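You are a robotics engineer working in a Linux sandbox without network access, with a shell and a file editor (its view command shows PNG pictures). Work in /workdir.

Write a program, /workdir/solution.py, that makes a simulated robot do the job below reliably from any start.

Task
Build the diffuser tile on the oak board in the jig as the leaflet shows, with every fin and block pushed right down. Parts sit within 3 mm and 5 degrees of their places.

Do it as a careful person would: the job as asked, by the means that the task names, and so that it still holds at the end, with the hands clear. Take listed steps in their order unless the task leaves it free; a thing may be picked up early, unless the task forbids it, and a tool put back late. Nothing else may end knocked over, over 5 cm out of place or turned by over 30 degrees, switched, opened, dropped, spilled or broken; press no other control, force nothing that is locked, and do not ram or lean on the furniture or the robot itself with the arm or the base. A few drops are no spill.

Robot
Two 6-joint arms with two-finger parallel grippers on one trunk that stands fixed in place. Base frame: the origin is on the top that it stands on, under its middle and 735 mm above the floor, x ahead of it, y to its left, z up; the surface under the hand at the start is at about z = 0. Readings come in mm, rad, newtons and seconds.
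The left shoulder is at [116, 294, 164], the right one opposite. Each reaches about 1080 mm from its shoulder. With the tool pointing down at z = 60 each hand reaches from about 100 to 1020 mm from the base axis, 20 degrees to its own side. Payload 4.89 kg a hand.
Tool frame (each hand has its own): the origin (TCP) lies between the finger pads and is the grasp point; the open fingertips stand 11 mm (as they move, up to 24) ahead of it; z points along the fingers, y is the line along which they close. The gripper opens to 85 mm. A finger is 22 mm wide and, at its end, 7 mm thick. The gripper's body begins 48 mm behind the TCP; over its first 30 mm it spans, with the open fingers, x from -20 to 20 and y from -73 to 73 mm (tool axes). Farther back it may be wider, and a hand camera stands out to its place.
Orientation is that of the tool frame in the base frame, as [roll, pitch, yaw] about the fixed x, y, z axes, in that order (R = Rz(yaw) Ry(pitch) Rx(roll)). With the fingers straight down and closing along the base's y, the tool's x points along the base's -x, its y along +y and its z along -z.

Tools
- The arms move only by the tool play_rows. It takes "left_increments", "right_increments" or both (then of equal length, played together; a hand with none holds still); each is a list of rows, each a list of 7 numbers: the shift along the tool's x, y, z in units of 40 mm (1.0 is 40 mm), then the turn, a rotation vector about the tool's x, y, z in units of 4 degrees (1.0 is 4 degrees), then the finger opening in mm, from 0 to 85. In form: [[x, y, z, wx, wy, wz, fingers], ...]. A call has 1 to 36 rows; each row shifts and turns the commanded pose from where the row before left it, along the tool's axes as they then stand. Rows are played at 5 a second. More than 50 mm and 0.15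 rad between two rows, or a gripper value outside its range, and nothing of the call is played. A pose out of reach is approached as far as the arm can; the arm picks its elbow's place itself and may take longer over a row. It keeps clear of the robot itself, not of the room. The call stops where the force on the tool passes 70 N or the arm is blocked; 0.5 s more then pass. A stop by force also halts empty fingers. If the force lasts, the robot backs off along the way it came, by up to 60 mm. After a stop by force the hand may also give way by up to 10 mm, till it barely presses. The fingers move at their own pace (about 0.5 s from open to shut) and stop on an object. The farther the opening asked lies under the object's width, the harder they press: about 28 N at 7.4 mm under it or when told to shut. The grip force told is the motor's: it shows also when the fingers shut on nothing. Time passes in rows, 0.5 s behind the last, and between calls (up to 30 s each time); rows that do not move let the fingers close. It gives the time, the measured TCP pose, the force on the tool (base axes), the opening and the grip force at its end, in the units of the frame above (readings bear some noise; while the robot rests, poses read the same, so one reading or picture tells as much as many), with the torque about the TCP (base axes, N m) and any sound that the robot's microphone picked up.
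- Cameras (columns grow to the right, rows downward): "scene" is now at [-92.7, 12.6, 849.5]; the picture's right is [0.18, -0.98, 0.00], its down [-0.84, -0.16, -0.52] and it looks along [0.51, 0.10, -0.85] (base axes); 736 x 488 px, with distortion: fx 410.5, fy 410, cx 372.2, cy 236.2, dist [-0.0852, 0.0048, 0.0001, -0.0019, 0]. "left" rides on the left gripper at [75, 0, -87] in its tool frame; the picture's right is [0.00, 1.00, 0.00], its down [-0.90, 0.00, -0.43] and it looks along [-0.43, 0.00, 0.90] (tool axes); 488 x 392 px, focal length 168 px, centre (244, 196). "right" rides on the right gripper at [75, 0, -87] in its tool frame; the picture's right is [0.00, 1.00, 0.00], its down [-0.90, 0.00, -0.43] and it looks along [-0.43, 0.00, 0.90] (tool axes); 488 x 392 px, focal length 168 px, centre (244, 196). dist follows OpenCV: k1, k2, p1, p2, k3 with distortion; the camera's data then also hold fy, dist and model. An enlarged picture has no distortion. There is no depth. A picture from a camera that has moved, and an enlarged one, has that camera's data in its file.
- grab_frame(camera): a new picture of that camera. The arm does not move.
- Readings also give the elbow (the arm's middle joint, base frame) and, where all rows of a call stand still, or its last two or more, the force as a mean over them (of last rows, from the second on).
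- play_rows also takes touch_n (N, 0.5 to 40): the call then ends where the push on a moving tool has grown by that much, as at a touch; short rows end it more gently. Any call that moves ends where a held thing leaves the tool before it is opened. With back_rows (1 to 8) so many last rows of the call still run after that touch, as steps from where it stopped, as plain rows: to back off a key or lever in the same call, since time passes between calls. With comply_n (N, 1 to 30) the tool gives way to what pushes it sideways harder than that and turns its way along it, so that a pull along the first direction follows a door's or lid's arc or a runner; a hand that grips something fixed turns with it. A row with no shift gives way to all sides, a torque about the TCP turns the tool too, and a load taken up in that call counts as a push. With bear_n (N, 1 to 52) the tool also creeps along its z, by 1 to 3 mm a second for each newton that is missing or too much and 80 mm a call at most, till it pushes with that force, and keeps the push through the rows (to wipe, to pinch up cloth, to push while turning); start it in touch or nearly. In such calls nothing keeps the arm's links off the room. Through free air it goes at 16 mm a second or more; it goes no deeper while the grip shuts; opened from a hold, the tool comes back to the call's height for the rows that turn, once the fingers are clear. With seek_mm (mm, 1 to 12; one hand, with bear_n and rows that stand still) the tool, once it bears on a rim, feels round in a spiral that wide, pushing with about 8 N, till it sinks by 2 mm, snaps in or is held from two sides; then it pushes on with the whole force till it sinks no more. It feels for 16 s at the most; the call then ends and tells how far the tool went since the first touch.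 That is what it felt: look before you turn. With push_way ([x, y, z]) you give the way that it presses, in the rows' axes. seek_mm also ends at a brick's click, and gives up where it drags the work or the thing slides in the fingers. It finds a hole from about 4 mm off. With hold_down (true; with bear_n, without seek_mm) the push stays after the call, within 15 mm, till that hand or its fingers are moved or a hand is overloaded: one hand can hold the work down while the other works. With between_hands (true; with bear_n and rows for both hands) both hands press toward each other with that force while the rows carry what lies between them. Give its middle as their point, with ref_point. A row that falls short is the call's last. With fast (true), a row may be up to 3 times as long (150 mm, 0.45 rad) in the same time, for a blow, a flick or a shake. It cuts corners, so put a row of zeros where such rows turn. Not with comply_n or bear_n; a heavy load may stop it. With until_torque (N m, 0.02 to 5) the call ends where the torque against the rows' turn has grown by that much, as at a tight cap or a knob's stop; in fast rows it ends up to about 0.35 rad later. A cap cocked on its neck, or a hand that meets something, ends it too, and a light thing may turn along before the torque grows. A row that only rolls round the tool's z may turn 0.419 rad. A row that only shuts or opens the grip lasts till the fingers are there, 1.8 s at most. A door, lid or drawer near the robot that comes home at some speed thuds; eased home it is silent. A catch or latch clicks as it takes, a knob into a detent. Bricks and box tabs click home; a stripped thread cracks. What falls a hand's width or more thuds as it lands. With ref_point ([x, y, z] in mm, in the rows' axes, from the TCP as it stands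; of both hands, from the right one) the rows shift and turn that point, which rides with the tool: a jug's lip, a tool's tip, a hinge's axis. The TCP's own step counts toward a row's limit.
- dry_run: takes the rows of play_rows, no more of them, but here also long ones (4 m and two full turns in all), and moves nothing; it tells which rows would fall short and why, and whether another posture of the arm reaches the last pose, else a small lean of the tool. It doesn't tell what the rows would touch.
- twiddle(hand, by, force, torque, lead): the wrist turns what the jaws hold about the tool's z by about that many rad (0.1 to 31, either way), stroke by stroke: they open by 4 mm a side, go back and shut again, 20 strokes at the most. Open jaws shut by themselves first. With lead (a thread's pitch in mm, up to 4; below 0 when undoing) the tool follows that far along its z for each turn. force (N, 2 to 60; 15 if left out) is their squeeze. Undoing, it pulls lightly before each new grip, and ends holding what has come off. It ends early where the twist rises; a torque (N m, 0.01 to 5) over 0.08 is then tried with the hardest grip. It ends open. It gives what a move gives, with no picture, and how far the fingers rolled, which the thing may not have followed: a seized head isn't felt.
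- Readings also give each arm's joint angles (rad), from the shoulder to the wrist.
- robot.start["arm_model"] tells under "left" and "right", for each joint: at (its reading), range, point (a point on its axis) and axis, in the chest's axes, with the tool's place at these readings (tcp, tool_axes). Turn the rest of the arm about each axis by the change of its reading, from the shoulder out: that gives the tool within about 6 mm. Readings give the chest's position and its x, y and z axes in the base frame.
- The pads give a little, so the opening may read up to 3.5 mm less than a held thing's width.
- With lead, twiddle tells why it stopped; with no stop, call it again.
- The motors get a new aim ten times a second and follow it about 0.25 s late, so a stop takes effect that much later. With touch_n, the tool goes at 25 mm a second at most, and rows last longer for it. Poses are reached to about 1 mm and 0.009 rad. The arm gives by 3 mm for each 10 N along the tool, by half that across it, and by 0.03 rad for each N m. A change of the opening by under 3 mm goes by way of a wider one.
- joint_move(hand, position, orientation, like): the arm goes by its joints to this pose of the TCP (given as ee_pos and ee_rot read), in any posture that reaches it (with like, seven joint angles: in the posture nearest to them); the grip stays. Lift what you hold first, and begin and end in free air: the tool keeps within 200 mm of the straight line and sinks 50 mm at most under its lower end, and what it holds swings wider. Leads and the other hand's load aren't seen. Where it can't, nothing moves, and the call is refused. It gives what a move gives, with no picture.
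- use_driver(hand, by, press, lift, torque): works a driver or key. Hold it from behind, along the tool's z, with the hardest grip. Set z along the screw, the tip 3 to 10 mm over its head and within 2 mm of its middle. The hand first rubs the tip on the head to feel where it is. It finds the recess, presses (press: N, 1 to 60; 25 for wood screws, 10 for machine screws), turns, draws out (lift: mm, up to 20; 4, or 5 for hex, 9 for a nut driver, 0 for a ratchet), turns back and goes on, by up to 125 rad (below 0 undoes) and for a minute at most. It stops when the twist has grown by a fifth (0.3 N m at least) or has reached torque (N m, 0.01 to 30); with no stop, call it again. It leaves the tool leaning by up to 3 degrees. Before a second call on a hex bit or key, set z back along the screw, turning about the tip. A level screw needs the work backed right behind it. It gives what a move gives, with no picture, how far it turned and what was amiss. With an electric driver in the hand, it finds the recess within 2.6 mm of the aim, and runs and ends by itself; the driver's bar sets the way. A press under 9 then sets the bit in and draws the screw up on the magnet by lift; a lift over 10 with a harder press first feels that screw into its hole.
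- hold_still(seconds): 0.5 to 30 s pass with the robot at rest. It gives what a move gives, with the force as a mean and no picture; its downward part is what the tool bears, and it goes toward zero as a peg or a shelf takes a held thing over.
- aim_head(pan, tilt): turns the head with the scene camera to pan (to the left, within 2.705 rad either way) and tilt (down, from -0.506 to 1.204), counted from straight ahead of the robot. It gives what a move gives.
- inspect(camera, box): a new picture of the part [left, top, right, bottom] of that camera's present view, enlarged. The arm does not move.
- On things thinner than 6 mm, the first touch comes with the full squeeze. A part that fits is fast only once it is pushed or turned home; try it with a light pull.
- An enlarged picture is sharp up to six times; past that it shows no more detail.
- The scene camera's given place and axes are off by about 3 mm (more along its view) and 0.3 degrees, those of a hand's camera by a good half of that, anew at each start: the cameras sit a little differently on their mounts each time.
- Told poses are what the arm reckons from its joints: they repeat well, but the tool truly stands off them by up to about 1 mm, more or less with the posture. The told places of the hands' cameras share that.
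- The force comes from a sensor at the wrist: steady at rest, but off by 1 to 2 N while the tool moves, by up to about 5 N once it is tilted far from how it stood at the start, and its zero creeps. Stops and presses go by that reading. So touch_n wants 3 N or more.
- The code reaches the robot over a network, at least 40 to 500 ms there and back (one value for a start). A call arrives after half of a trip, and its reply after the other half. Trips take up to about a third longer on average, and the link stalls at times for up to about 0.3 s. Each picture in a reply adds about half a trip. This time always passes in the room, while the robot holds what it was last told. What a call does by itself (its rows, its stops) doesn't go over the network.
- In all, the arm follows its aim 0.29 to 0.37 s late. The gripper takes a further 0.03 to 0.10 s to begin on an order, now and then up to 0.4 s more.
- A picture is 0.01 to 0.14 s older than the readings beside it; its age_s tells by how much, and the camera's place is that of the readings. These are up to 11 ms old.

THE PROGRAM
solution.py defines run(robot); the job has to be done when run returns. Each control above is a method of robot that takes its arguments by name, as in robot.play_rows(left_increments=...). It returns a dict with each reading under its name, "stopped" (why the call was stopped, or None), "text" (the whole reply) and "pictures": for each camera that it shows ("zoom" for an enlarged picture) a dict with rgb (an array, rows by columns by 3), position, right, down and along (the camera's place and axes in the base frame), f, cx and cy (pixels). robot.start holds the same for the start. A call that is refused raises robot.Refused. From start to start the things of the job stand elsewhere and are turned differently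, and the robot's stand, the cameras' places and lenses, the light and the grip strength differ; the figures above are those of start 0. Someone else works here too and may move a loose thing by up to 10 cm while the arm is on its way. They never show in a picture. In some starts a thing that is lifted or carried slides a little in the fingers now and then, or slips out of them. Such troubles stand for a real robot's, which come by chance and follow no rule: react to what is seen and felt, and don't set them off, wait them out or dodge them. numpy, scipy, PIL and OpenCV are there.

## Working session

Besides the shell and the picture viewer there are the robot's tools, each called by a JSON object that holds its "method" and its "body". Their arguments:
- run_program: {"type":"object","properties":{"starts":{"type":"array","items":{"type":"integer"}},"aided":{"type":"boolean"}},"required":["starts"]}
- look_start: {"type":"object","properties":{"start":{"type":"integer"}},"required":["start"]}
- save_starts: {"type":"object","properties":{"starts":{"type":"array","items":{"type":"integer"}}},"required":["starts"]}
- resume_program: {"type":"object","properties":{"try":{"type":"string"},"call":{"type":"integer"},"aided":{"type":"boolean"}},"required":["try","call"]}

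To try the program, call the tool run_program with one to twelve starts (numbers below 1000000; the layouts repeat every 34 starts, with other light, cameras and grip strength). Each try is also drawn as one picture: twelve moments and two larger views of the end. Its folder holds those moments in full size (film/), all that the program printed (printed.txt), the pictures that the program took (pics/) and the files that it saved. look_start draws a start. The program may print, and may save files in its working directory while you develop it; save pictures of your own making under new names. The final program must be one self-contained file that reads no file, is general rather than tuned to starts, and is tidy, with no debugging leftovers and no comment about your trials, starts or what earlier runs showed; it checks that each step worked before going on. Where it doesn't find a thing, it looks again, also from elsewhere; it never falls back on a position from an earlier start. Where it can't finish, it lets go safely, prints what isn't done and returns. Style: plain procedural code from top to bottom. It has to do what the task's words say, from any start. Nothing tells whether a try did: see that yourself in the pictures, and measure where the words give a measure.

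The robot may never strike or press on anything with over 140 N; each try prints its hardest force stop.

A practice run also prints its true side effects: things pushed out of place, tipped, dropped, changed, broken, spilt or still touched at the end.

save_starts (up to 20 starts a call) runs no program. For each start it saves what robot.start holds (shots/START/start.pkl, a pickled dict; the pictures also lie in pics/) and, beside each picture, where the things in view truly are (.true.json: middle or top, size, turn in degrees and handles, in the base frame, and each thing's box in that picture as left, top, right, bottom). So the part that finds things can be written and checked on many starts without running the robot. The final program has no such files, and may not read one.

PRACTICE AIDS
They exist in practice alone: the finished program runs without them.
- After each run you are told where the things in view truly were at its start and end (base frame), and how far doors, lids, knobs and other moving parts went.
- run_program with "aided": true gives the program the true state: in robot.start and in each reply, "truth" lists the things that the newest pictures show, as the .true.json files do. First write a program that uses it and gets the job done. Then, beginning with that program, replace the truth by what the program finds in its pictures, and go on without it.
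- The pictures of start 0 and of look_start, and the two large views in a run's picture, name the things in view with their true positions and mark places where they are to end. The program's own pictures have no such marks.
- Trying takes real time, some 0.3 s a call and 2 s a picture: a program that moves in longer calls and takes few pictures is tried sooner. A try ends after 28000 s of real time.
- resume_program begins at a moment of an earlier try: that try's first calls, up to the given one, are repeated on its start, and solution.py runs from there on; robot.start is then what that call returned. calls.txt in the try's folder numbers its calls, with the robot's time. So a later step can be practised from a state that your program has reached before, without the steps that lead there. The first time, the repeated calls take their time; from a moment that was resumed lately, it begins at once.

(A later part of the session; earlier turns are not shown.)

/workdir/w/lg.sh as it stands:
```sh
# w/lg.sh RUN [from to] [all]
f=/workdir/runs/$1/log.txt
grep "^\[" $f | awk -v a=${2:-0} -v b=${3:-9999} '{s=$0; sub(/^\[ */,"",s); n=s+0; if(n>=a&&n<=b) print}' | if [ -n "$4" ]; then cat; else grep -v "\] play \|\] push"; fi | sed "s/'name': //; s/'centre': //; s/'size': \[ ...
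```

```bash
cd /workdir; cat src/10_arm.py src/40_survey.py
```

```text
# ---------------------------------------------------------------- the arms and the room they need
# A posture is (heading, reach, height, pitch, lean, roll): the wrist's place in the arm's plane and its three angles.

SIDE = {"left": 1, "right": -1}
OTHER = {"left": "right", "right": "left"}
UPPER_ARM, FOREARM, WRIST_LINK, WRIST_OFFSET, HAND = 425, 392, 100, 134, 242
AMPLE = 50
LEAFLET = np.array([[x, y, z] for x in (-210, 210) for y, z in ((-97, 0), (54, 265), (97, 0))], float)
WAYS = np.vstack([np.delete(grid(*[(-1, 0, 1)] * 3), 13, 0), grid((-1, 0, 1), [-0.87], [0.495]), [[0, 0.987, 0.16]]])
WAYS /= np.linalg.norm(WAYS, axis=1, keepdims=True)
POST = np.vstack([grid([0], [0], (10, 35), [52]), grid([0], [0], [70], [32]),
                  grid(np.linspace(-115, 56, 12), (-16, 16), [100], [19]),
                  np.linspace((-10, 0, 125, 27), (-145, 0, 720, 27), 24), [(-135, 0, 780, 70), (-100, 0, 850, 75)]])


def shoulder(hand):
    return np.array([60.0, 420.0 * SIDE[hand], 164.0])


def fingertip(opening):
    """How far the fingertips stand ahead of the TCP."""
    return np.interp(opening, (0, 28, 40, 60, 85), (24, 23.7, 22.5, 19, 11))


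def posture_of(hand, tool):
    x, y, z = tool[:3, 3] - HAND * tool[:3, 2] - shoulder(hand)
    reach = np.sqrt(max(x * x + y * y - WRIST_OFFSET ** 2, 1))
    heading = (np.arctan2(y, x) + SIDE[hand] * np.arctan2(WRIST_OFFSET, reach) + np.pi) % (2 * np.pi) - np.pi
    angles = Rotation.from_matrix((turn(0, 0, -heading) @ tool @ DOWN)[:3, :3]).as_euler("YXZ")
    return np.array([heading, reach, z, *angles])


def skeleton(hand, postures):
    """For many postures: points along the arm, the tool's poses, and the angle that the tightest joint has to spare."""
    heading, reach, height, pitch, lean, roll = postures.T
    out, rise = reach - WRIST_LINK * np.cos(pitch), height + WRIST_LINK * np.sin(pitch)
    elbow = np.arccos(np.clip((out ** 2 + rise ** 2 - UPPER_ARM ** 2 - FOREARM ** 2) / (2 * UPPER_ARM * FOREARM), -1, 1))
    lift = np.arctan2(out, rise) - np.arctan2(FOREARM * np.sin(elbow), UPPER_ARM + FOREARM * np.cos(elbow))
    joints = np.stack([heading, lift, elbow, lift + elbow - pitch, lean, roll], 1)
    spare = np.minimum(joints - (-2.9, -1.6, 0.22, -1.1, -1.1, -3.04), (2.9, 1.9, 2.72, 4.7, 1.1, 3.04) - joints).min(1)
    plane = Rotation.from_rotvec(np.outer(heading, (0, 0, 1)))
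    knee = UPPER_ARM * np.sin(lift), UPPER_ARM * np.cos(lift)
    stations = [(0, 0, 0), (0, 0, 142), (*knee, 138), (*knee, 7), (out, rise, 7), (out, rise, WRIST_OFFSET),
                (reach, height, WRIST_OFFSET)]
    points = [shoulder(hand) + plane.apply(np.stack(np.broadcast_arrays(d, -SIDE[hand] * n, z, heading)[:3], 1))
              for d, z, n in stations]
    tools = np.tile(np.eye(4), (len(postures), 1, 1))
    tools[:, :3, :3] = (plane * Rotation.from_euler("YXZ", postures[:, 3:])).as_matrix() @ DOWN[:3, :3]
    tools[:, :3, 3] = points[-1] + HAND * tools[:, :3, 2]
    return points, tools, spare


def hand_balls(opening, load):
    """Balls (x, y, z, radius) in the tool's frame that fill the hand and what it holds."""
    tip, side = fingertip(opening), opening / 2
    balls = [grid((-7, 0, 7), (-side - 4, side + 4), (tip - 4, tip - 12), [5]),
             grid((-6, 6), (-side - 5, side + 5), (tip - 22, tip - 32), [7]),
             grid([0], (-side - 12, side + 12), [tip - 52], [18]), grid([0], (-50, 50), [-66], [24]),
             grid([0], [0], (-88, -125, -165, -205), [42]), [(80, 0, -98, 30)]]
    if load:
        length, width, height = SIZE[load.part.kind]
        points = grid(np.linspace(-length / 2, length / 2, 7), (-width / 2, width / 2), (0, height))
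        balls.append(np.c_[carry(load.pose, points), np.full(len(points), 2)])
    return np.vstack(balls)


def arm_balls(hand, postures, opening, load=None):
    """Centres and radii of balls that fill the arm; the first TRUNK_BALLS are its shoulder and upper arm."""
    points, tools, spare = skeleton(hand, postures)
    links = ((2, 64), (8, 54), (3, 60), (8, 44), (3, 48), (2, 48))
    centres = [a + (b - a) * (k + 1) / count for a, b, (count, _) in zip(points, points[1:], links) for k in range(count)]
    radii = [radius for count, radius in links for _ in range(count)]
    held = hand_balls(opening, load)
    carried = np.einsum("nij,mj->nmi", tools[:, :3, :3], held[:, :3]) + tools[:, None, :3, 3]
    return np.concatenate([np.stack(centres, 1), carried], 1), np.r_[radii, held[:, 3]], spare


TRUNK_BALLS, LINK_BALLS = 10, 26


def pedestal(hand):
    return grid(*shoulder(hand)[:2, None], (20, 65, 115, 164), [72])


def standing_balls(job, hand):
    centres, radii, _ = arm_balls(hand, posture_of(hand, job.aim[hand])[None], job.opening[hand])
    return np.c_[centres[0], radii]


def ball_gaps(centres, radii, others, other_radii):
    apart = np.linalg.norm(centres[:, :, None] - others[..., None, :, :], axis=-1)
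    return (apart - radii[:, None] - other_radii).min((1, 2))


def clearance(job, hand, postures, opening, load=None, skip=None, berth=None):
    """The least gap around the arm in each posture, up to AMPLE; the other arm counts only with a berth to be given to it."""
    centres, radii, spare = arm_balls(hand, postures, opening, load)
    gaps = np.minimum(np.minimum(centres[..., 2], centres[..., 0] + job.room_behind) - radii, AMPLE)
    all_radii = np.broadcast_to(radii, gaps.shape)
    for thing in job.fixtures + job.parts:
        if thing is not skip and not (load and thing is load.part):
            local = carry(inverse(thing.pose), centres)
            near = (np.abs(local) < np.abs(thing.corners).max(0) + radii[:, None] + AMPLE).all(-1)
            outside = (local[near] @ WAYS.T - (thing.corners @ WAYS.T).max(0)).max(1)
            gaps[near] = np.minimum(gaps[near], outside - all_radii[near])
    robot = [POST, pedestal(OTHER[hand]) + (0, 0, 0, 22)] + ([standing_balls(job, OTHER[hand]) + (0, 0, 0, berth)] if berth else [])
    robot, own = np.vstack(robot), pedestal(hand)
    hand_part = centres[:, LINK_BALLS - 2:], radii[LINK_BALLS - 2:]
    return np.min([gaps.min(1), 250 * spare, ball_gaps(centres, radii, robot[:, :3], robot[:, 3]),
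                   ball_gaps(*hand_part, own[:, :3], own[:, 3] + 10),
                   ball_gaps(*hand_part, centres[:, :TRUNK_BALLS], radii[:TRUNK_BALLS] + 10)], 0)


def room_for(job, hand, tools, opening, **options):
    """The least gap over these poses of the tool, once the other arm has made way."""
    return clearance(job, hand, np.array([posture_of(hand, tool) for tool in tools]), opening, **options).min()


# ---------------------------------------------------------------- finding things

SURVEY_HEIGHT, CLOSE_WINDOW = 480, (114, 50, 374, 259)
LANES = (np.arange(4) - 1.5) * PITCH


def new_part(kind, pose):
    return Record(kind=kind, pose=pose, corners=box(*SIZE[kind]), seen_from=None, lost=False, misses=0, stuck=0, presses=0)


def without(things, thing):
    return [other for other in things if other is not thing]


def hide_leaflets(job, views):
    for view in views:
        view.shades[silhouettes(view, [carry(leaflet, np.minimum(LEAFLET, (999, 54, 999))) for leaflet in job.leaflets])] = UNSEEN


def wood_as_yellow(job, view):
    """The view with whatever has the colour of wood, but lies away from all wooden things, taken for glaring yellow."""
    wooden = silhouettes(view, [swollen(thing, 5) for thing in job.fixtures + job.parts if thing.kind in ("board", "jig", "rack", *FINS)])
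    return Record(**{**vars(view), "shades": np.where((view.shades == WOOD) & ~wooden, SHADE["yellow"], view.shades)})


def look_around(job):
    """Raises both hands where they stand and looks all round from there."""
    for hand in SIDE:
        straight(job, hand, shift(0, 0, max(SURVEY_HEIGHT - job.aim[hand][2, 3], 0)) @ job.aim[hand])
    views = []
    for hand in SIDE:
        stand = posture_of(hand, job.aim[hand])
        for roll in (2.9, 1.5, 0, -1.5):
            if follow(job, hand, np.r_[stand[:5], roll]):
                views.append(look(job, hand))
    return views


def go(job, hand, goal, also=()):
    """Travels to a pose once the other arm is out of the way of it and of the poses in also."""
    ends = np.array([posture_of(hand, tool) for tool in (job.aim[hand], goal, *also)])
    make_way(job, hand, np.vstack([leg(ends[0], ends[1], 120), ends[1:]]))
    travel(job, hand, goal)


def look_from(job, hand, tool, window):
    """A picture from a pose of the tool; None if the hand does not get there."""
    job.opening[hand] = 85
    try:
        go(job, hand, tool)
    except Setback:
        return None
    return look(job, hand, window)


def look_at(job, point, favourite, height=400, aside=(0, 0), window=None):
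    """A picture of a point, with the camera as nearly above it, or that far aside, as a hand gets; None if neither does."""
    options = []
    for hand in SIDE:
        now = posture_of(hand, job.aim[hand])
        postures = grid(np.arange(-1.9, 2, 0.1), np.arange(270, 860, 45), [height + HAND - 164], [0], [0], np.arange(-3, 4) * 0.8)
        cameras = skeleton(hand, postures)[1] @ MOUNT
        x, y, z = (inverse(cameras) @ np.r_[point, 1]).T[:3]
        cost = (np.linalg.norm(cameras[:, :2, 3] - point[:2] - aside, axis=1) + 150 * np.abs(y / z + 0.5)
                + 250 * (hand != favourite) + 10 * np.abs(postures[:, 5] - now[5]))
        framed = np.flatnonzero((np.abs(x) < (0.5 if window else 0.9) * z) & (y < -0.15 * z) & (y > -0.9 * z))
        framed = framed[np.argsort(cost[framed])][:200]
        if len(framed):
            options += [(cost[k], hand, cameras[k]) for k in framed[clearance(job, hand, postures[framed], 85) > 20]]
    options.sort(key=lambda option: option[0])
    return next(filter(None, (look_from(job, hand, camera @ inverse(MOUNT), window) for _, hand, camera in options[:4])), None)


def find_fixtures(job, views):
    """Finds the leaflets, the board and the racks with their fins; returns whether all of them are there."""
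    table = shift(520, 0, 0), (680, 850)
    boards = search(views, board_pattern(), *table)
    job.leaflets = [fit.pose for fit in search(views, leaflet_pattern(), *table, 4)
                    if all(150 < distance(fit.pose, board.pose) < 480 for board in boards)][:2]
    job.fixtures = [Record(kind="leaflet", pose=pose, corners=(LEAFLET[:, None] + 12 * WAYS).reshape(-1, 3))
                    for pose in job.leaflets]
    if not boards or not job.leaflets:
        return False
    behind = np.mean(job.leaflets, 0)[:3, 3] - boards[0].pose[:3, 3]
    job.board = max((boards[0].pose @ turn(0, 0, k * np.pi / 2) for k in range(4)), key=lambda pose: pose[:3, 1] @ behind)
    racks = [fit.pose for fit in search(views, rack_pattern(), job.board, (450, 350), 2)]
    job.fixtures += [Record(kind="board", pose=job.board, corners=box(190, 190, BOARD_TOP)),
                     *(Record(kind="jig", pose=job.board @ shift(*corner), corners=box(40, 40, 10)) for corner in box(180, 180, 0)[::2]),
                     Record(kind="door", pose=job.board @ shift(DOOR - 200, 0, -100), corners=box(400, 4000, 2000))]
    job.room_behind = ROOM_BEHIND
    job.fixtures += [Record(kind="rack", pose=pose, corners=box(124, 128, 20)) for pose in racks]
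    lanes = (np.arange(4) - 1.5) * RACK_PITCH
    racks.sort(key=lambda pose: -brightness(views, carry(pose, grid(np.linspace(-75, 75, 11), lanes, (30, 40)))))
    job.parts = [new_part(kind, pose @ shift(0, y, RACK_FLOOR)) for kind, pose in zip(FINS, racks) for y in lanes]
    return len(job.leaflets) == len(racks) == 2 and all((inverse(job.board) @ pose)[1, 3] > 120 for pose in job.leaflets)


def brightness(views, points):
    """How light the darker ones of these points look."""
    levels = []
    for view in views:
        pixels = project(view, points[~np.isin(shades_at([view], points)[0], (UNSEEN, TABLE, CARD))]).astype(int)
        levels += list(view.rgb[pixels[:, 1], pixels[:, 0], 1])
    return np.percentile(levels or [0], 20)


def find_blocks(job, views, middle, extent, gaps):
    """Brings what is known of the standing blocks up to date with what these pictures show around a pose; gives those seen."""
    views, seen = [wood_as_yellow(job, view) for view in views], []
    for kind in BLOCKS:
        fits = search(views, block_pattern(kind, SIZE[kind], gaps), middle, extent, 6)
        fits = [fit for fit in fits if fit.score > 0.45 and on_table(job, fit.pose)
                and np.abs((inverse(job.board) @ fit.pose)[:2, 3]).max() > 100]
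        for part in [part for part in job.parts if part.kind == kind]:
            bare = (shades_at(views, middle_of(part) + ring(24, 24, 0, 2)) == TABLE).any(0).mean() > 0.6
            if not stands_well(part):
                fits = [fit for fit in fits if distance(part.pose, fit.pose) > 50]
            elif bare or any(distance(part.pose, fit.pose) < 36 for fit in fits):
                job.parts = without(job.parts, part)
        seen += [new_part(kind, fit.pose) for fit in fits[:3]]
    job.parts += seen
    return seen


def fit_block(view, kind, guess):
    """The pose of a standing block, fitted from a guess to the edges of its top and of the sides that face the camera."""
    length, _, height = SIZE[kind]
    eye = carry(inverse(guess), (view.tool @ view.mount)[:3, 3])
    corners = np.array([(-1, -1), (1, -1), (1, 1), (-1, 1), (-1, -1)]) * length / 2
    chains = [[(*corner, height) for corner in corners]]
    chains += [[(*a, height), (*a, 0), (*b, 0), (*b, height)] for a, b in zip(corners, corners[1:])
               if eye[:2] @ (a + b) / length > 0.75 * length]
    edges = np.vstack([outline(chain, 5) for chain in chains])
    inward = (0, 0, height / 2) - edges

    def pose_of(numbers):
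        return guess @ spot(*numbers[:2], 0, numbers[2] / length)

    def pixels_of(view, numbers):
        return project(view, carry(pose_of(numbers), edges + numbers[3] * inward / (length / 2, length / 2, height / 2)))

    starts = np.c_[np.vstack([(0, 0, 0), 4 * np.eye(3), -4 * np.eye(3)]), np.full(7, 0.5)]
    fits = [fit_edges([view], pixels_of, start, np.array([0.1, 0.1, 0.1, 3]), (8, 5, 3, 2), False) for start in starts]
    numbers, share = max(fits, key=lambda fit: fit[1])
    return pose_of(numbers) if share > 0.5 else guess


def find_fin(view, kind, guess):
    """The pose of a fin that stands near a guess whose -x is toward the camera; or None."""
    length, width, height = SIZE[kind]
    places = carry(guess, grid(np.arange(-20, 21), np.arange(-12, 13), [0])) * (1, 1, 0) + (0, 0, yaw_of(guess))
    scores = match([view], fin_pattern(guess[2, 3] + height), places)
    if scores.max() < 0.6:
        return None
    x, y, yaw = places[scores > scores.max() - 0.01].mean(0)
    sides = np.vstack([outline([(-length / 2, side, height), (length / 2, side, height)], 4) for side in (-width / 2, width / 2)])
    end = outline([(-length / 2, side, height) for side in (-2.5, 2.5)], 0.7)

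    def pose_of(numbers):
        return spot(x, y, guess[2, 3], yaw) @ spot(numbers[0] - 75, numbers[1], 0, numbers[2] / 80) @ shift(75, 0, 0)

    def fit(edges, numbers, stiffness, reaches):
        return fit_edges([view], lambda view, trial: project(view, carry(pose_of(trial), edges)), np.array(numbers),
                         np.array(stiffness), reaches, False)

    aligned = max((fit(sides, (0, 0, skew), (9, 3, 1), (3, 2, 2)) for skew in np.arange(-4.5, 4.6, 1.5)), key=lambda f: f[1])[0]
    return pose_of(fit(end, aligned, (0.1, 99, 99), (12, 3))[0])


def on_table(job, pose):
    """Whether a place lies on the table, in front of the leaflets' backs and not under the robot's shoulders."""
    x, y, _ = (inverse(job.board) @ pose)[:3, 3]
    return -400 < y < 300 and abs(x) < 625 and all(distance(pose, shift(*shoulder(hand))) > 85 for hand in SIDE)


def search_table(job, views):
    """Adds views from other places till the board, the racks and the leaflets are all found."""
    for point in grid((500, 300, 700), (0, 250, -250), [0]):
        if find_fixtures(job, views):
            return
        views += filter(None, [look_at(job, point, "left" if len(views) % 2 else "right", SURVEY_HEIGHT)])
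    raise Setback("the board, the racks and the leaflets were not all found")


def survey(job):
    views = look_around(job)
    search_table(job, views)
    for point in carry(job.board, grid((-400, 0, 400), [-20], [0])):
        views += filter(None, [look_at(job, point, "left" if point[1] > -60 else "right")])
    search_table(job, views)
    hide_leaflets(job, views)
    job.views = views
    find_blocks(job, views, job.board, (780, 480), (4, 7))


def calibrate(job, hand, height):
    """Fits the board's place and the camera's mount together, to the grooves as seen from all round; says if that worked."""
    tools = [job.board @ shift(0, 0, height) @ DOWN @ turn(0, 0, k * np.pi / 4) for k in range(8)]
    tools = sorted((tool for tool in tools if room_for(job, hand, [tool], 85) > 10), key=lambda tool: posture_of(hand, tool)[5])
    spread = np.linspace(0, len(tools) - 1, min(4, len(tools))).round().astype(int)
    views = list(filter(None, [look_from(job, hand, tools[k], CLOSE_WINDOW) for k in spread]))
    if len(views) < 3:
        return False
    grooves = np.vstack([outline([(x, y + side, BOARD_TOP) for x, side in ((-84, -3.45), (84, -3.45), (84, 3.45), (-84, 3.45),
                                                                           (-84, -3.45))], 11) for y in LANES])

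    def poses(numbers):
        mount = shift(*MOUNT[:3, 3] + numbers[3:6]) @ turn(*numbers[6:] / 200, 0) @ shift(*-MOUNT[:3, 3]) @ MOUNT
        return job.board @ spot(*numbers[:2], 0, numbers[2] / 100), mount

    def pixels_of(view, numbers):
        board, mount = poses(numbers)
        return project(view, carry(board, grooves), mount)

    numbers, share = fit_edges(views, pixels_of, np.zeros(8), np.r_[0, 0, 0, [0.2] * 5], (16, 12, 8, 5, 3, 3), True)
    if share < 0.5:
        return False
    board, job.mount[hand] = poses(numbers)
    job.boards[hand] = raised(board, np.clip(press(job, hand, board @ shift(0, 0, BOARD_TOP), 12), -2, 2))
    straight(job, hand, raised(job.aim[hand], 80))
    return True
```

```bash
cd /workdir; cat src/30_vision.py; W=170 sh w/lg.sh 032_start5003 92 112 all
```

```text
# ---------------------------------------------------------------- seeing

MOUNT = np.array([[0, -0.9026, -0.4305, 75], [1, 0, 0, 0], [0, -0.4305, 0.9026, -86.6], [0, 0, 0, 1]])
UNSEEN, UNKNOWN, TABLE, CARD, WOOD = range(5)
SHADE = {"birch": WOOD, "walnut": WOOD, "yellow": 5, "teal": 6, "red": 7}
TABLE_TINT = np.array([0.81, 1.0, 1.2])


def project(view, points, mount=None):
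    local = carry(inverse(view.tool @ (view.mount if mount is None else mount)), points)
    return local[..., :2] * (view.f / np.maximum(local[..., 2:], 1)) + view.centre


def table_tint(rgb):
    """The camera's colour cast, judged by the table, which is the bluest large thing in view."""
    pixels = rgb[::2, ::2].reshape(-1, 3) + 4.0
    pixels = pixels[pixels[:, 2] > 0.6 * pixels[:, 2].mean()]
    table = pixels[np.argsort(pixels[:, 0] / pixels[:, 2])[:3000]]
    for _ in range(3):
        tint = np.median(table / table[:, 1:2], 0) / TABLE_TINT
        red, green, blue = (pixels / tint).T
        table = pixels[(blue > 1.13 * red) & (blue > 1.03 * green)]
    return tint


def shades(rgb, tint):
    smooth = cv2.GaussianBlur(((rgb + 4.0) / tint / 255).astype(np.float32), (0, 0), 0.7)
    hue, strength, light = cv2.split(cv2.cvtColor(smooth, cv2.COLOR_RGB2HSV))
    hue = (hue + 75) % 360 - 75
    rules = ((UNKNOWN, light < 0.07), (CARD, (strength < 0.15) & (light > 0.5)),
             (TABLE, (hue > 200) & (hue < 235) & (strength > 0.18)),
             (SHADE["teal"], (hue > 160) & (hue <= 200) & (strength > 0.24)),
             (SHADE["red"], (hue < 14) & (strength > 0.25)),
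             (SHADE["yellow"], (hue > 38.5) & (hue < 60) & (strength > 0.55)),
             (WOOD, (hue > 0) & (hue < 62) & (strength > 0.15)))
    return np.select([rule for _, rule in rules], [shade for shade, _ in rules], UNKNOWN).astype(np.uint8)


def look(job, hand, window=None):
    """A picture from a hand's camera, with each pixel sorted by colour and the robot blanked out."""
    if window:
        picture = job.robot.inspect(camera=hand, box=list(window))["pictures"]["zoom"]
    else:
        picture = job.robot.grab_frame(camera=hand)["pictures"][hand]
    rgb = np.asarray(picture["rgb"])
    if not window or not job.tints[hand]:
        job.tints[hand].append(table_tint(rgb))
    view = Record(rgb=rgb, tool=tool_pose(job.reading, hand), mount=job.mount[hand], f=picture["f"],
                  centre=np.array([picture["cx"], picture["cy"]]) - 0.5,
                  shades=shades(rgb, np.median(job.tints[hand], 0)))
    rows, columns = np.indices(rgb.shape[:2])
    across, down = np.abs(columns - view.centre[0]) / view.f, (rows - view.centre[1]) / view.f
    view.shades[(down > 0.06) & ((across > (job.reading[hand + "_width"] / 2 - 2) / 135) | (down > 0.55))] = UNSEEN
    balls = np.vstack([standing_balls(job, hand)[:LINK_BALLS - 2], standing_balls(job, OTHER[hand]), *map(pedestal, SIDE)])
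    balls = balls[carry(inverse(view.tool @ view.mount), balls[:, :3])[:, 2] > 1.5 * balls[:, 3]]
    view.shades[silhouettes(view, [ball[:3] + WAYS * ball[3] * 1.3 for ball in balls])] = UNSEEN
    return view


def silhouettes(view, bodies):
    """Marks the pixels that any of these convex bodies, each given by its corners, takes up."""
    marks = np.zeros(view.shades.shape, np.uint8)
    for corners in bodies:
        cv2.fillConvexPoly(marks, cv2.convexHull(np.clip(project(view, corners), -9000, 9000).astype(np.int32)), 1)
    return marks > 0


def swollen(thing, margin):
    return carry(thing.pose, (thing.corners[:, None] + margin * WAYS).reshape(-1, 3))


def shades_at(views, points):
    found = []
    for view in views:
        pixel = np.clip(project(view, points) + 1.5, 0, np.array(view.shades.shape[::-1]) + 1).astype(int)
        found.append(np.pad(view.shades, 1)[pixel[..., 1], pixel[..., 0]])
    return np.array(found)


def match(views, pattern, places):
    """How well a pattern fits at each (x, y, yaw): its inside has its colour, and some view sees past its outline."""
    def seen(points):
        cos, sin = np.cos(places[:, 2:]), np.sin(places[:, 2:])
        x, y, z = points.T
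        return shades_at(views, np.stack(np.broadcast_arrays(places[:, :1] + cos * x - sin * y,
                                                             places[:, 1:2] + sin * x + cos * y, z), -1))

    inside, around = seen(pattern.inside), seen(pattern.around)
    filled = np.isin(inside, pattern.shades).sum(0) / np.maximum((inside != UNSEEN).sum(0), 1)
    hollow = (inside == TABLE).sum(0) > 0.27 * (inside != UNSEEN).sum(0)
    free = np.where((around == TABLE).any(0), 1, 0.6 * ~np.isin(around, [UNSEEN, *pattern.shades]).all(0))
    in_view = [np.maximum((shown != UNSEEN).any(0).mean(1), 0.7) for shown in (inside, around)]
    return np.mean(filled * ~hollow, 1) / in_view[0] * (1 - np.mean(hollow, 1)) * np.mean(free, 1) / in_view[1]


def refine(views, pattern, place):
    """Climbs from a rough (x, y, yaw) to the best fit nearby."""
    steps = grid(*[np.arange(-2, 3)] * 3) * (1, 1, 1 / np.abs(pattern.around[:, :2]).max())
    for stride in pattern.stride * np.array([0.5, 0.35, 0.2, 0.1, 0.05]):
        places = place + steps * stride
        scores = match(views, pattern, places)
        place = places[scores.argmax()] if stride > 0.3 * pattern.stride else places[scores > scores.max() - 2e-3].mean(0)
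    return Record(score=scores.max(), pose=spot(place[0], place[1], 0, place[2]))


def search(views, pattern, middle, extent, count=1):
    """The best separate fits of a pattern within extent (x, y) either way of a pose, the best first."""
    places = carry(middle, grid(*[np.arange(-half, half + 1, pattern.stride) for half in extent], [0])) * (1, 1, 0)
    core = shades_at(views, places[:, None] + ring(3 * pattern.stride, 3 * pattern.stride, pattern.inside[:, 2].mean(), 2))
    places = places[np.isin(core, pattern.shades).sum((0, 2)) > 0.12 * (core != UNSEEN).sum((0, 2))]
    turns = np.arange(0, pattern.symmetry, 1.2 * pattern.stride / np.abs(pattern.around[:, :2]).max())
    scores = np.concatenate([match(views, pattern, places + (0, 0, yaw)) for yaw in turns])
    places = np.vstack([places + (0, 0, yaw) for yaw in turns])
    fits = []
    while len(fits) < 4 + 4 * count and np.any(scores > 0.05):
        rough = places[scores.argmax()]
        fits.append(refine(views, pattern, rough))
        alike = np.cos((places[:, 2] - rough[2]) * 2 * np.pi / pattern.symmetry) > 0
        scores[alike & (np.hypot(*(places - rough)[:, :2].T) < pattern.apart / 2)] = 0
    kept = []
    for fit in sorted(fits, key=lambda fit: -fit.score):
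        if fit.score > pattern.least and all(distance(fit.pose, other.pose) > pattern.apart for other in kept):
            kept.append(fit)
    return kept[:count]


def ring(length, width, height, count):
    """Points along the four sides of a rectangle."""
    along = np.linspace(-0.4, 0.4, count)
    return np.vstack([grid(along * length, (-width / 2, width / 2), [height]),
                      grid((-length / 2, length / 2), along * width, [height])])


def leaflet_pattern():
    def on_card(across, up):
        x, share = grid(across, up).T
        return np.c_[x, -97 + 151 * share, 265 * share]

    up = np.linspace(0.1, 0.95, 6)
    inside = np.vstack([ring(400, 175, 1, 5), on_card((-200, 200), up), on_card(np.linspace(-160, 160, 7), (0.05, 0.85, 0.95))])
    around = np.vstack([ring(445, 220, 0, 6), on_card((-222, 222), up), on_card(np.linspace(-190, 190, 7), (1.05, 1.2))])
    return Record(inside=inside, around=around, shades=[CARD], stride=24, symmetry=2 * np.pi, apart=330, least=0.25)


def board_pattern():
    return Record(inside=np.vstack([ring(182, 182, BOARD_TOP, 6), ring(90, 90, BOARD_TOP, 2)]),
                  around=np.vstack([ring(150, 204, BOARD_TOP, 6)[:12], ring(204, 150, BOARD_TOP, 6)[12:]]),
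                  shades=[WOOD, SHADE["yellow"]], stride=10, symmetry=np.pi / 2, apart=100, least=0.72)


def rack_pattern():
    lanes = (np.arange(4) - 1.5) * RACK_PITCH
    inside = np.vstack([grid((-78, -60, -40, 0, 40, 60, 78), lanes, [36]), grid((-45, 0, 45), (-36, 0, 36), [RACK_FLOOR])])
    around = np.vstack([grid((-75, 75), (-72, -36, 0, 36, 72), (25, 42)), grid((-92, 92), lanes, [36]),
                        grid((-45, -15, 15, 45), (-76, 76), [10])])
    return Record(inside=inside, around=around, shades=[WOOD, SHADE["yellow"], SHADE["red"]], stride=8, symmetry=np.pi,
                  apart=140, least=0.62)


def block_pattern(kind, size, gaps):
    """A block that takes up this length, width and height, probed at these gaps from its faces."""
    length, width, height = size
    inside = [ring(length - 2 * gap, width - 2 * gap, z, 3) for gap in gaps for z in (gap, height - gap)]
    around = [ring(length + 2 * gap, width + 2 * gap, z, 3) for gap in gaps for z in (0, height)]
    return Record(inside=np.vstack(inside), around=np.vstack(around), shades=[SHADE[kind]], stride=6,
                  symmetry=np.pi / 2 if length == width else np.pi, apart=38, least=0.25)


def fin_pattern(top):
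    """A standing fin, told by the end at its -x, which overhangs the table."""
    end = np.array([-82, -80, -77, -64])
    return Record(inside=np.vstack([grid(end, (-2, -1, 1, 2), [top]), grid(np.linspace(-50, 80, 6), [0], [top])]),
                  around=np.vstack([grid(end, (-6, -4, 4, 6), [top]), grid((-90, -87, -85), (-1.5, 0, 1.5), [top])]),
                  shades=[UNKNOWN, CARD, WOOD, SHADE["yellow"], SHADE["red"]])


def outline(corners, spacing):
    """Points along a chain of corners, each paired with one just ahead of it."""
    pairs = []
    for a, b in zip(np.array(corners, float), np.array(corners[1:], float)):
        count = max(3, round(np.linalg.norm(b - a) / spacing))
        pairs += [(a + (b - a) * share, a + (b - a) * (share + 0.01)) for share in np.arange(1, count + 1) / (count + 1)]
    return np.array(pairs)


def nearest_edges(view, pairs, reach, signed):
    """For pairs of pixels along edges: the sharpest step across each, its normal, and whether it is a clear one."""
    along = pairs[:, 1] - pairs[:, 0]
    along /= np.linalg.norm(along, axis=1, keepdims=True)
    normal = along[:, ::-1] * (-1, 1)
    offsets = np.arange(-reach - 1, reach + 1.1, 0.5)
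    pixels = (pairs[:, :1] + normal[:, None] * offsets[:, None]).astype(np.float32)
    picture = cv2.GaussianBlur(view.rgb.astype(np.float32), (0, 0), 1.0)
    profile = np.mean([cv2.remap(picture, pixels + np.float32(aside * along[:, None]), None, cv2.INTER_LINEAR,
                                 borderMode=cv2.BORDER_REPLICATE) for aside in (-2, 0, 2)], 0)
    steps = profile[:, 2:] - profile[:, :-2]
    steps = steps.mean(2) if signed else np.linalg.norm(steps, axis=2) / np.sqrt(3)
    best = np.clip(steps.argmax(1), 1, steps.shape[1] - 2)
    before, peak, after = (steps[np.arange(len(best)), best + k] for k in (-1, 0, 1))
    offset = offsets[best + 1] + 0.25 * (before - after) / np.minimum(before - 2 * peak + after, -1e-6)
    inside = ((pairs[:, 0] > reach + 3) & (pairs[:, 0] < np.array(picture.shape[1::-1]) - reach - 3)).all(1)
    return pairs[:, 0] + normal * offset[:, None], normal, inside & (peak > 1.5) & (peak >= before) & (peak >= after)


def fit_edges(views, pixels_of, numbers, stiffness, reaches, signed):
    """Adjusts numbers till the edges pixels_of(view, numbers) lie on the pictures' own; also gives how many then do."""
    expected = numbers.copy()

    def misses(trial):
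        return [((pixels_of(view, trial)[:, 0] - found) * normal).sum(1) * clear
                for view, (found, normal, clear) in zip(views, edges)]

    for reach in reaches:
        edges = [nearest_edges(view, pixels_of(view, numbers), reach, signed) for view in views]
        numbers = least_squares(lambda trial: np.concatenate([*misses(trial), (trial - expected) * stiffness]),
                                numbers, loss="soft_l1", f_scale=reach / 6).x
    return numbers, np.mean([(np.abs(miss) < 1) & clear for miss, (_, _, clear) in zip(misses(numbers), edges)])


[ 92  235.4] press_home birch fin 3 done
[ 94  238.0] look_closely #19 l b(773.0,187.6,6.0,-23.7) err[-0.   0.6  0. ] 0
[ 98  248.6] play l (773.0,187.6,135.9,156.3)  true-held [-0.2 -0.7  0.2] tilt 0 z[86.0, 133.0]
[ 98  248.6] grasp l birch [167.   6.  46.] (773.0,187.6,55.9,156.3) tilt 0 open 28.0 gap 11 w 6.1 
[ 99  251.1] play l (530.0,145.9,149.0,-180.0)  true-held [ 0.2 -0.7  0.3] tilt 0 z[98.0, 144.0]
[100  252.4] play l (530.0,145.9,149.0,-180.0)  true-held [-0.7 -0.7  0.1] tilt 0 z[99.0, 146.0]
[102  256.1] INJECT down 0.99 at [530.1, 146.3, 82.9] w 0.0
[102  256.1] SETBACK in play the birch part slipped out of the fingers [('left', '(530.1,146.3,82.9,179.9)', 0.0)]
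[107  270.7] push tips -1.4 at 12
[108  272.1] press_home birch fin 4 done
[111  277.2] look_closely #20 l w(387.4,139.6,6.0,-86.9) err[0.4 0.6 0. ] 0
```

```bash
cd /workdir; ls; ls tries | tail -12; ls tries/032_start5003 tries/032_start5003/film; grep -n "" tries/032_start5003/calls.txt | sed -n 98,112p | cut -c1-220; grep tips tries/032_start5003/log.txt
```

```text
pics
runs
shots
solution.py
src
start0
wls: cannot access 'tries': No such file or directory
ls: cannot access 'tries/032_start5003': No such file or directory
ls: cannot access 'tries/032_start5003/film': No such file or directory
grep: tries/032_start5003/calls.txt: No such file or directory
grep: tries/032_start5003/log.txt: No such file or directory
```

```bash
cd /workdir; cat w/lg.sh w/mk.py w/sn.py w/fitstate.py w/v1.py w/ed.py
```

```text
# w/lg.sh RUN [from to] [all]
f=/workdir/runs/$1/log.txt
grep "^\[" $f | awk -v a=${2:-0} -v b=${3:-9999} '{s=$0; sub(/^\[ */,"",s); n=s+0; if(n>=a&&n<=b) print}' | if [ -n "$4" ]; then cat; else grep -v "\] play \|\] push"; fi | sed "s/'name': //; s/'centre': //; s/'size': \[[^]]*\], //; s/'foot_top_z': //" | cut -c1-${W:-200}
# usage: python w/mk.py snippet.py [state.pkl] : src + dev + snippet (which defines _run(robot)); STATE holds the unpickled state
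import sys,glob,base64,zlib
src=''.join(open(f).read() for f in sorted(glob.glob('/workdir/src/*.py')))+open('/workdir/w/dev.py').read()
if len(sys.argv)>2:
    src+="\nimport base64\nSTATE=pickle.loads(zlib.decompress(base64.b64decode('%s')))\n"%base64.b64encode(zlib.compress(open(sys.argv[2],'rb').read(),9)).decode()
src+='\n'+open(sys.argv[1]).read()
open('/workdir/solution.py','w').write(src); print(len(src))
INJECT=0
def _run(robot):
    job=STATE; job.robot=robot; job.reading=robot.start; hand='left'
    part=job.load[hand].part; job.load[hand]=None; job.opening[hand]=0; job.aim[hand]=tool_pose(job.reading,hand)
    step=build_steps()[4]
    press_home(job,hand,step,part)
    print('\n'.join(LOG))
# fitstate.py RUN lastpic : state of the job at that fit, with the fit applied -> w/st.pkl
exec(open('/workdir/w/off.py').read())
import zlib
S,F=pickle.load(open(f'/workdir/runs/{sys.argv[1]}/states.pkl','rb'))
if sys.argv[2][0]=='#':
    f=[f for f in F if f['pics'][-1]==int(sys.argv[2][1:])][0]
    job=pickle.loads(f['state']); p=job.parts[f['index']]; p.pose,p.lost=f['pose'],False; p.pose=levelled(p)
else: job=pickle.loads(S[int(sys.argv[2])])
job.views=pickle.loads(zlib.decompress(S['views']))
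pickle.dump(job,open('/workdir/w/st.pkl','wb'))
from off import *
import sys
P=load_run(sys.argv[1])
idx=eval(sys.argv[2])
for k in idx: print(k,P[k]['hand'],np.array(P[k]['r'][P[k]['hand']+'_ee_pos']),np.degrees(P[k]['r'][P[k]['hand']+'_ee_rot']))
sheet([(k,P[k]['rgb'][:,:,::-1]) for k in idx],'/workdir/w/o.png',int(sys.argv[3]),int(sys.argv[4]))
import sys
def rep(f,old,new,cnt=1):
    p='/workdir/'+(f if '/' in f else 'src/'+f); s=open(p).read()
    assert s.count(old)>=1,('missing',f,old[:60])
    assert cnt==0 or s.count(old)==cnt,('count',s.count(old),old[:60])
    open(p,'w').write(s.replace(old,new))
def cut(f,a,b,new):
    p='/workdir/'+(f if '/' in f else 'src/'+f); s=open(p).read()
    i=s.index(a); j=s.index(b,i+1) if b else len(s)
    open(p,'w').write(s[:i]+new+s[j:])
```

```bash
cd /workdir; ls runs/032_start5003 runs/032_start5003/film; sed -n 98,112p runs/032_start5003/calls.txt | cut -c1-260; grep tips runs/032_start5003/log.txt; W=200 sh w/lg.sh 032_start5003 108 175 all | head -40
```

```text
runs/032_start5003:
calls.txt
film
film.png
log.txt
pics
pics.pkl
printed.txt
solution.py
states.pkl

runs/032_start5003/film:
00_0s.png
01_63s.png
02_103s.png
03_150s.png
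04_217s.png
05_304s.png
06_383s.png
07_543s.png
08_757s.png
09_986s.png
10_1093s.png
11_1268s.png
98 248.6 s play_rows
99 251.1 s play_rows
100 252.4 s play_rows
101 254.2 s play_rows
102 256.1 s play_rows
103 258.3 s play_rows
104 259.8 s play_rows
105 261.2 s play_rows
106 263.0 s play_rows
107 270.7 s play_rows
108 272.1 s play_rows
109 275.9 s play_rows
110 277.2 s play_rows
111 277.7 s inspect
112 280.0 s play_rows
[ 40  117.8] push tips -0.9 at 12
[ 60  169.4] push tips -0.4 at 12
[ 75  200.4] push tips -0.1 at 12
[ 91  233.9] push tips -0.1 at 12
[107  270.7] push tips -1.4 at 12
[125  308.4] push tips 18.7 at 12
[131  319.9] push tips 17.3 at 12
[134  325.7] push tips 11.6 at 12
[137  331.9] push tips 3.5 at 12
[142  342.2] push tips 5.2 at 12
[144  345.9] push tips 4.4 at 25
[146  349.0] push tips 4.4 at 38
[167  406.9] push tips 4.8 at 12
[169  410.6] push tips 4.5 at 25
[171  413.7] push tips 4.5 at 38
[191  470.4] push tips 5.2 at 12
[197  481.7] push tips 3.5 at 12
[202  491.9] push tips 4.9 at 12
[204  495.5] push tips 4.4 at 25
[206  498.6] push tips 4.4 at 38
[226  556.2] push tips 5.1 at 12
[232  567.5] push tips 2.8 at 12
[237  578.1] push tips 4.9 at 12
[239  581.6] push tips 4.4 at 25
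[241  584.8] push tips 4.3 at 38
[262  643.3] push tips 5.2 at 12
[288  712.9] push tips 5.1 at 12
[294  724.6] push tips 3.3 at 12
[299  734.9] push tips 5.1 at 12
[301  738.5] push tips 4.2 at 25
[303  741.6] push tips 4.2 at 38
[324  799.5] push tips 5.0 at 12
[326  803.1] push tips 4.5 at 25
[328  806.3] push tips 4.5 at 38
[350  865.5] push tips 5.0 at 12
[352  869.2] push tips 4.5 at 25
[354  872.4] push tips 4.4 at 38
[374  929.4] push tips 5.3 at 12
[380  940.7] push tips 3.7 at 12
[385  951.4] push tips 5.0 at 12
[387  955.0] push tips 4.3 at 25
[389  958.1] push tips 4.3 at 38
[413 1020.1] push tips 5.2 at 12
[419 1031.7] push tips 2.8 at 12
[424 1042.4] push tips 4.9 at 12
[426 1046.0] push tips 4.2 at 25
[428 1049.2] push tips 4.2 at 38
[448 1106.0] push tips 4.9 at 12
[450 1109.5] push tips 4.2 at 25
[452 1112.7] push tips 4.2 at 38
[472 1168.8] push tips 5.1 at 12
[478 1180.2] push tips 3.3 at 12
[483 1190.5] push tips 5.0 at 12
[485 1194.0] push tips 4.2 at 25
[487 1197.2] push tips 4.2 at 38
[509 1255.6] push tips 4.8 at 12
[511 1259.1] push tips 4.6 at 25
[513 1262.3] push tips 4.7 at 38
[108  272.1] press_home birch fin 4 done
[111  277.2] look_closely #20 l w(387.4,139.6,6.0,-86.9) err[0.4 0.6 0. ] 0
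[115  288.0] play l (387.4,139.6,129.9,93.1)  true-held [-0.7  0.1 -0.1] tilt 0 z[86.0, 127.0]
[115  288.0] grasp l walnut [167.   6.  40.] (387.4,139.6,49.9,93.1) tilt 0 open 28.0 gap 4 w 6.1 
[116  290.5] play l (600.6,75.4,143.0,90.0)  true-held [-1.4 -0.  -0.9] tilt 0 z[99.0, 139.0]
[117  291.8] play l (600.6,75.4,143.0,90.0)  true-held [-1.2  0.1 -0.3] tilt 0 z[99.0, 139.0]
[118  293.1] play l (600.6,75.4,117.0,90.0)  true-held [-0.5 -0.1 -0.7] tilt 0 z[74.0, 114.0]
[119  297.4] play l (601.4,74.7,80.2,90.0) touch true-held [-0.8 -0.3 -0.7] tilt 0 z[37.0, 78.0]
[120  299.2] play l (601.5,74.8,80.2,89.9) touch true-held [-0.9 -0.4 -0.7] tilt 0 z[37.0, 78.0]
[120  299.2] push left 21.2 f [-0.2  0.   2. ]
[125  308.4] push tips 18.7 at 12
[131  319.9] push tips 17.3 at 12
[134  325.7] push tips 11.6 at 12
[137  331.9] push tips 3.5 at 12
[139  335.6] jiggle 18.7 (600.9,78.1,99.6,89.7)
[142  342.2] push tips 5.2 at 12
[144  345.9] push tips 4.4 at 25
[146  349.0] push tips 4.4 at 38
[147  350.5] SETBACK in press_home the walnut fin 1 is not right down [('left', '(600.6,75.4,130.0,89.7)', 0.0)]
[155  364.1] fit_part #23 walnut score 0.25 mid [601.2  73.5  43.9] yaw 90 tilt 3 TRUE ([601.0, 73.0, 42.0], -90.0, 3)
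[161  382.6] fit_part #26 walnut score 0.34 mid [600.8  74.3  43.4] yaw 90 tilt 4 TRUE ([601.0, 73.0, 42.0], -90.0, 3)
[167  406.9] push tips 4.8 at 12
[169  410.6] push tips 4.5 at 25
[171  413.7] push tips 4.5 at 38
[172  415.2] SETBACK in press_home the walnut fin 1 is not right down [('left', '(600.6,75.4,130.0,89.9)', 0.0)]
```

```bash
cd /workdir; for d in runs/0[1-3]*; do if [ -f $d/log.txt ]; then inj=$(grep -o "LIMIT, INJECT = .*" $d/solution.py | head -1 | sed 's/.*, //'); if [ "$inj" = "0" ]; then grep -B1 "slipped" $d/log.txt | grep -v "^--" | cut -c1-150 | sed "s|^|$(basename $d) |"; fi; fi; done | grep -v "] play " | head -70
```

```text
025_start208 [186  379.4] look_closely #24 r t(367.3,-394.3,0.0,10.4)
025_start208 [190  388.2] SETBACK in play the teal part slipped out of the fingers [('right', '(367.3,-394.3,133.5,-169.6)', 28.3)]
025_start209 [ 70  150.7] look_closely #17 l b(744.4,121.1,6.0,-23.5)
025_start209 [ 74  159.6] SETBACK in play the birch part slipped out of the fingers [('left', '(744.4,121.1,135.9,156.5)', 0.0)]
025_start209 [333  672.6] grasp l yellow [40. 40. 26.] (890.6,-16.5,30.5,81.3) tilt 30 open 70.0 gap 7 w 40.0 RELAY
025_start209 [335  676.9] SETBACK in play the yellow part slipped out of the fingers [('left', '(713.1,-2.1,73.5,85.1)', 27.5)]
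025_start210 [239  474.9] grasp l teal [40. 40. 46.] (151.1,33.6,53.5,17.6) tilt 0 open 62.0 gap 34 w 40.0 
025_start210 [240  477.3] SETBACK in play the teal part slipped out of the fingers [('left', '(381.1,35.5,146.1,68.3)', 28.5)]
025_start210 [297  581.5] grasp l yellow [40. 40. 26.] (205.0,365.7,30.5,130.6) tilt 30 open 70.0 gap 3 w 40.0 RELAY
025_start210 [298  584.0] SETBACK in play the yellow part slipped out of the fingers [('left', '(442.9,292.2,111.3,143.6)', 28.1)]
025_start212 [ 86  203.4] look_closely #18 l b(783.6,149.5,6.0,-5.1)
025_start212 [ 90  213.4] SETBACK in play the birch part slipped out of the fingers [('left', '(783.6,149.5,135.9,174.9)', 0.0)]
031_start215 [201  413.0] look_closely #27 l t(318.6,279.7,0.0,36.8)
031_start215 [205  422.2] SETBACK in play the teal part slipped out of the fingers [('left', '(318.3,279.5,132.8,-53.2)', 28.4)]
031_start215 [253  528.1] grasp r yellow [40. 40. 26.] (215.0,263.3,33.5,-99.8) tilt 0 open 70.0 gap 17 w 40.0 RELAY
031_start215 [254  530.1] SETBACK in play the yellow part slipped out of the fingers [('right', '(401.5,284.7,114.7,-96.6)', 27.5)]
031_start5008 [ 64  167.9] grasp l birch [167.   6.  46.] (258.6,-189.7,55.9,161.6) tilt 0 open 28.0 gap 7 w 6.0 
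031_start5008 [ 66  171.5] SETBACK in play the birch part slipped out of the fingers [('left', '(469.7,-104.4,83.7,-180.0)', 0.0)]
031_start5008 [111  251.6] grasp l birch [167.   6.  46.] (225.0,-291.6,55.9,161.7) tilt 0 open 28.0 gap 11 w 6.0 
031_start5008 [112  252.8] SETBACK in play the birch part slipped out of the fingers [('left', '(263.5,-289.4,139.0,164.7)', 0.0)]
031_start5008 [185  427.5] look_closely #35 r b(470.5,-381.1,0.0,14.2)
031_start5008 [189  435.6] SETBACK in play the birch part slipped out of the fingers [('right', '(470.5,-381.1,129.9,-165.8)', 0.0)]
031_start5010 [174  382.5] look_closely #24 l t(309.5,248.1,0.0,20.1)
031_start5010 [178  391.4] SETBACK in play the teal part slipped out of the fingers [('left', '(309.6,248.1,132.7,110.0)', 27.5)]
031_start5010 [348  733.5] grasp l teal [40. 40. 46.] (93.2,48.2,52.7,14.7) tilt 15 open 70.0 gap 17 w 40.0 RELAY
031_start5010 [351  741.0] SETBACK in play the teal part slipped out of the fingers [('left', '(388.2,259.5,88.2,19.1)', 28.4)]
031_start5010 [386  804.8] grasp l red [40. 40. 64.] (82.3,170.2,71.5,94.8) tilt 0 open 62.0 gap 8 w 40.0 
031_start5010 [387  808.3] SETBACK in play the red part slipped out of the fingers [('left', '(506.2,99.7,168.2,90.8)', 28.4)]
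031_start5010 [409  849.9] fit_part #54 red score 0.50 mid [339.1  82.4  45. ] yaw 3 tilt 3 TRUE None
031_start5010 [414  865.7] SETBACK in play the red part slipped out of the fingers [('left', '(344.3,82.2,164.4,92.7)', 27.5)]
031_start5010 [425  890.9] grasp l red [40. 40. 64.] (337.0,85.6,49.9,175.2) tilt 45 open 70.0 gap 9 w 40.5 RELAY
031_start5010 [428  901.3] SETBACK in play the red part slipped out of the fingers [('left', '(517.4,252.1,88.0,-162.9)', 28.1)]
031_start5051 [238  476.0] grasp r yellow [40. 40. 26.] (3.4,203.8,33.5,-116.3) tilt 0 open 70.0 gap 17 w 40.0 RELAY
031_start5051 [239  478.8] SETBACK in play the yellow part slipped out of the fingers [('right', '(288.8,286.5,113.8,-120.5)', 28.3)]
031_start5068 [ 92  206.4] grasp l birch [167.   6.  46.] (783.1,74.6,55.9,168.3) tilt 0 open 28.0 gap 11 w 6.0 
031_start5068 [ 94  210.4] SETBACK in play the birch part slipped out of the fingers [('left', '(530.9,145.3,84.4,179.9)', 0.0)]
031_start5068 [165  355.9] grasp l yellow [40. 40. 26.] (894.9,267.1,33.5,-61.6) tilt 0 open 62.0 gap 14 w 40.0 
031_start5068 [166  359.5] SETBACK in play the yellow part slipped out of the fingers [('left', '(531.7,28.3,134.2,-90.3)', 28.0)]
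031_start5093 [ 74  176.3] look_closely #17 l b(782.4,161.7,6.0,12.8)
031_start5093 [ 78  186.2] SETBACK in play the birch part slipped out of the fingers [('left', '(782.4,161.7,135.9,-167.2)', 0.0)]
031_start5093 [102  232.8] look_closely #22 l b(774.4,196.4,6.0,-167.4)
031_start5093 [106  242.5] SETBACK in play the birch part slipped out of the fingers [('left', '(774.1,195.9,134.4,12.7)', 0.0)]
031_start5093 [304  676.9] grasp r red [40. 40. 64.] (99.2,198.0,71.5,-95.0) tilt 0 open 70.0 gap 32 w 40.0 RELAY
031_start5093 [306  683.1] SETBACK in play the red part slipped out of the fingers [('right', '(470.9,285.2,112.2,-95.0)', 28.3)]
```

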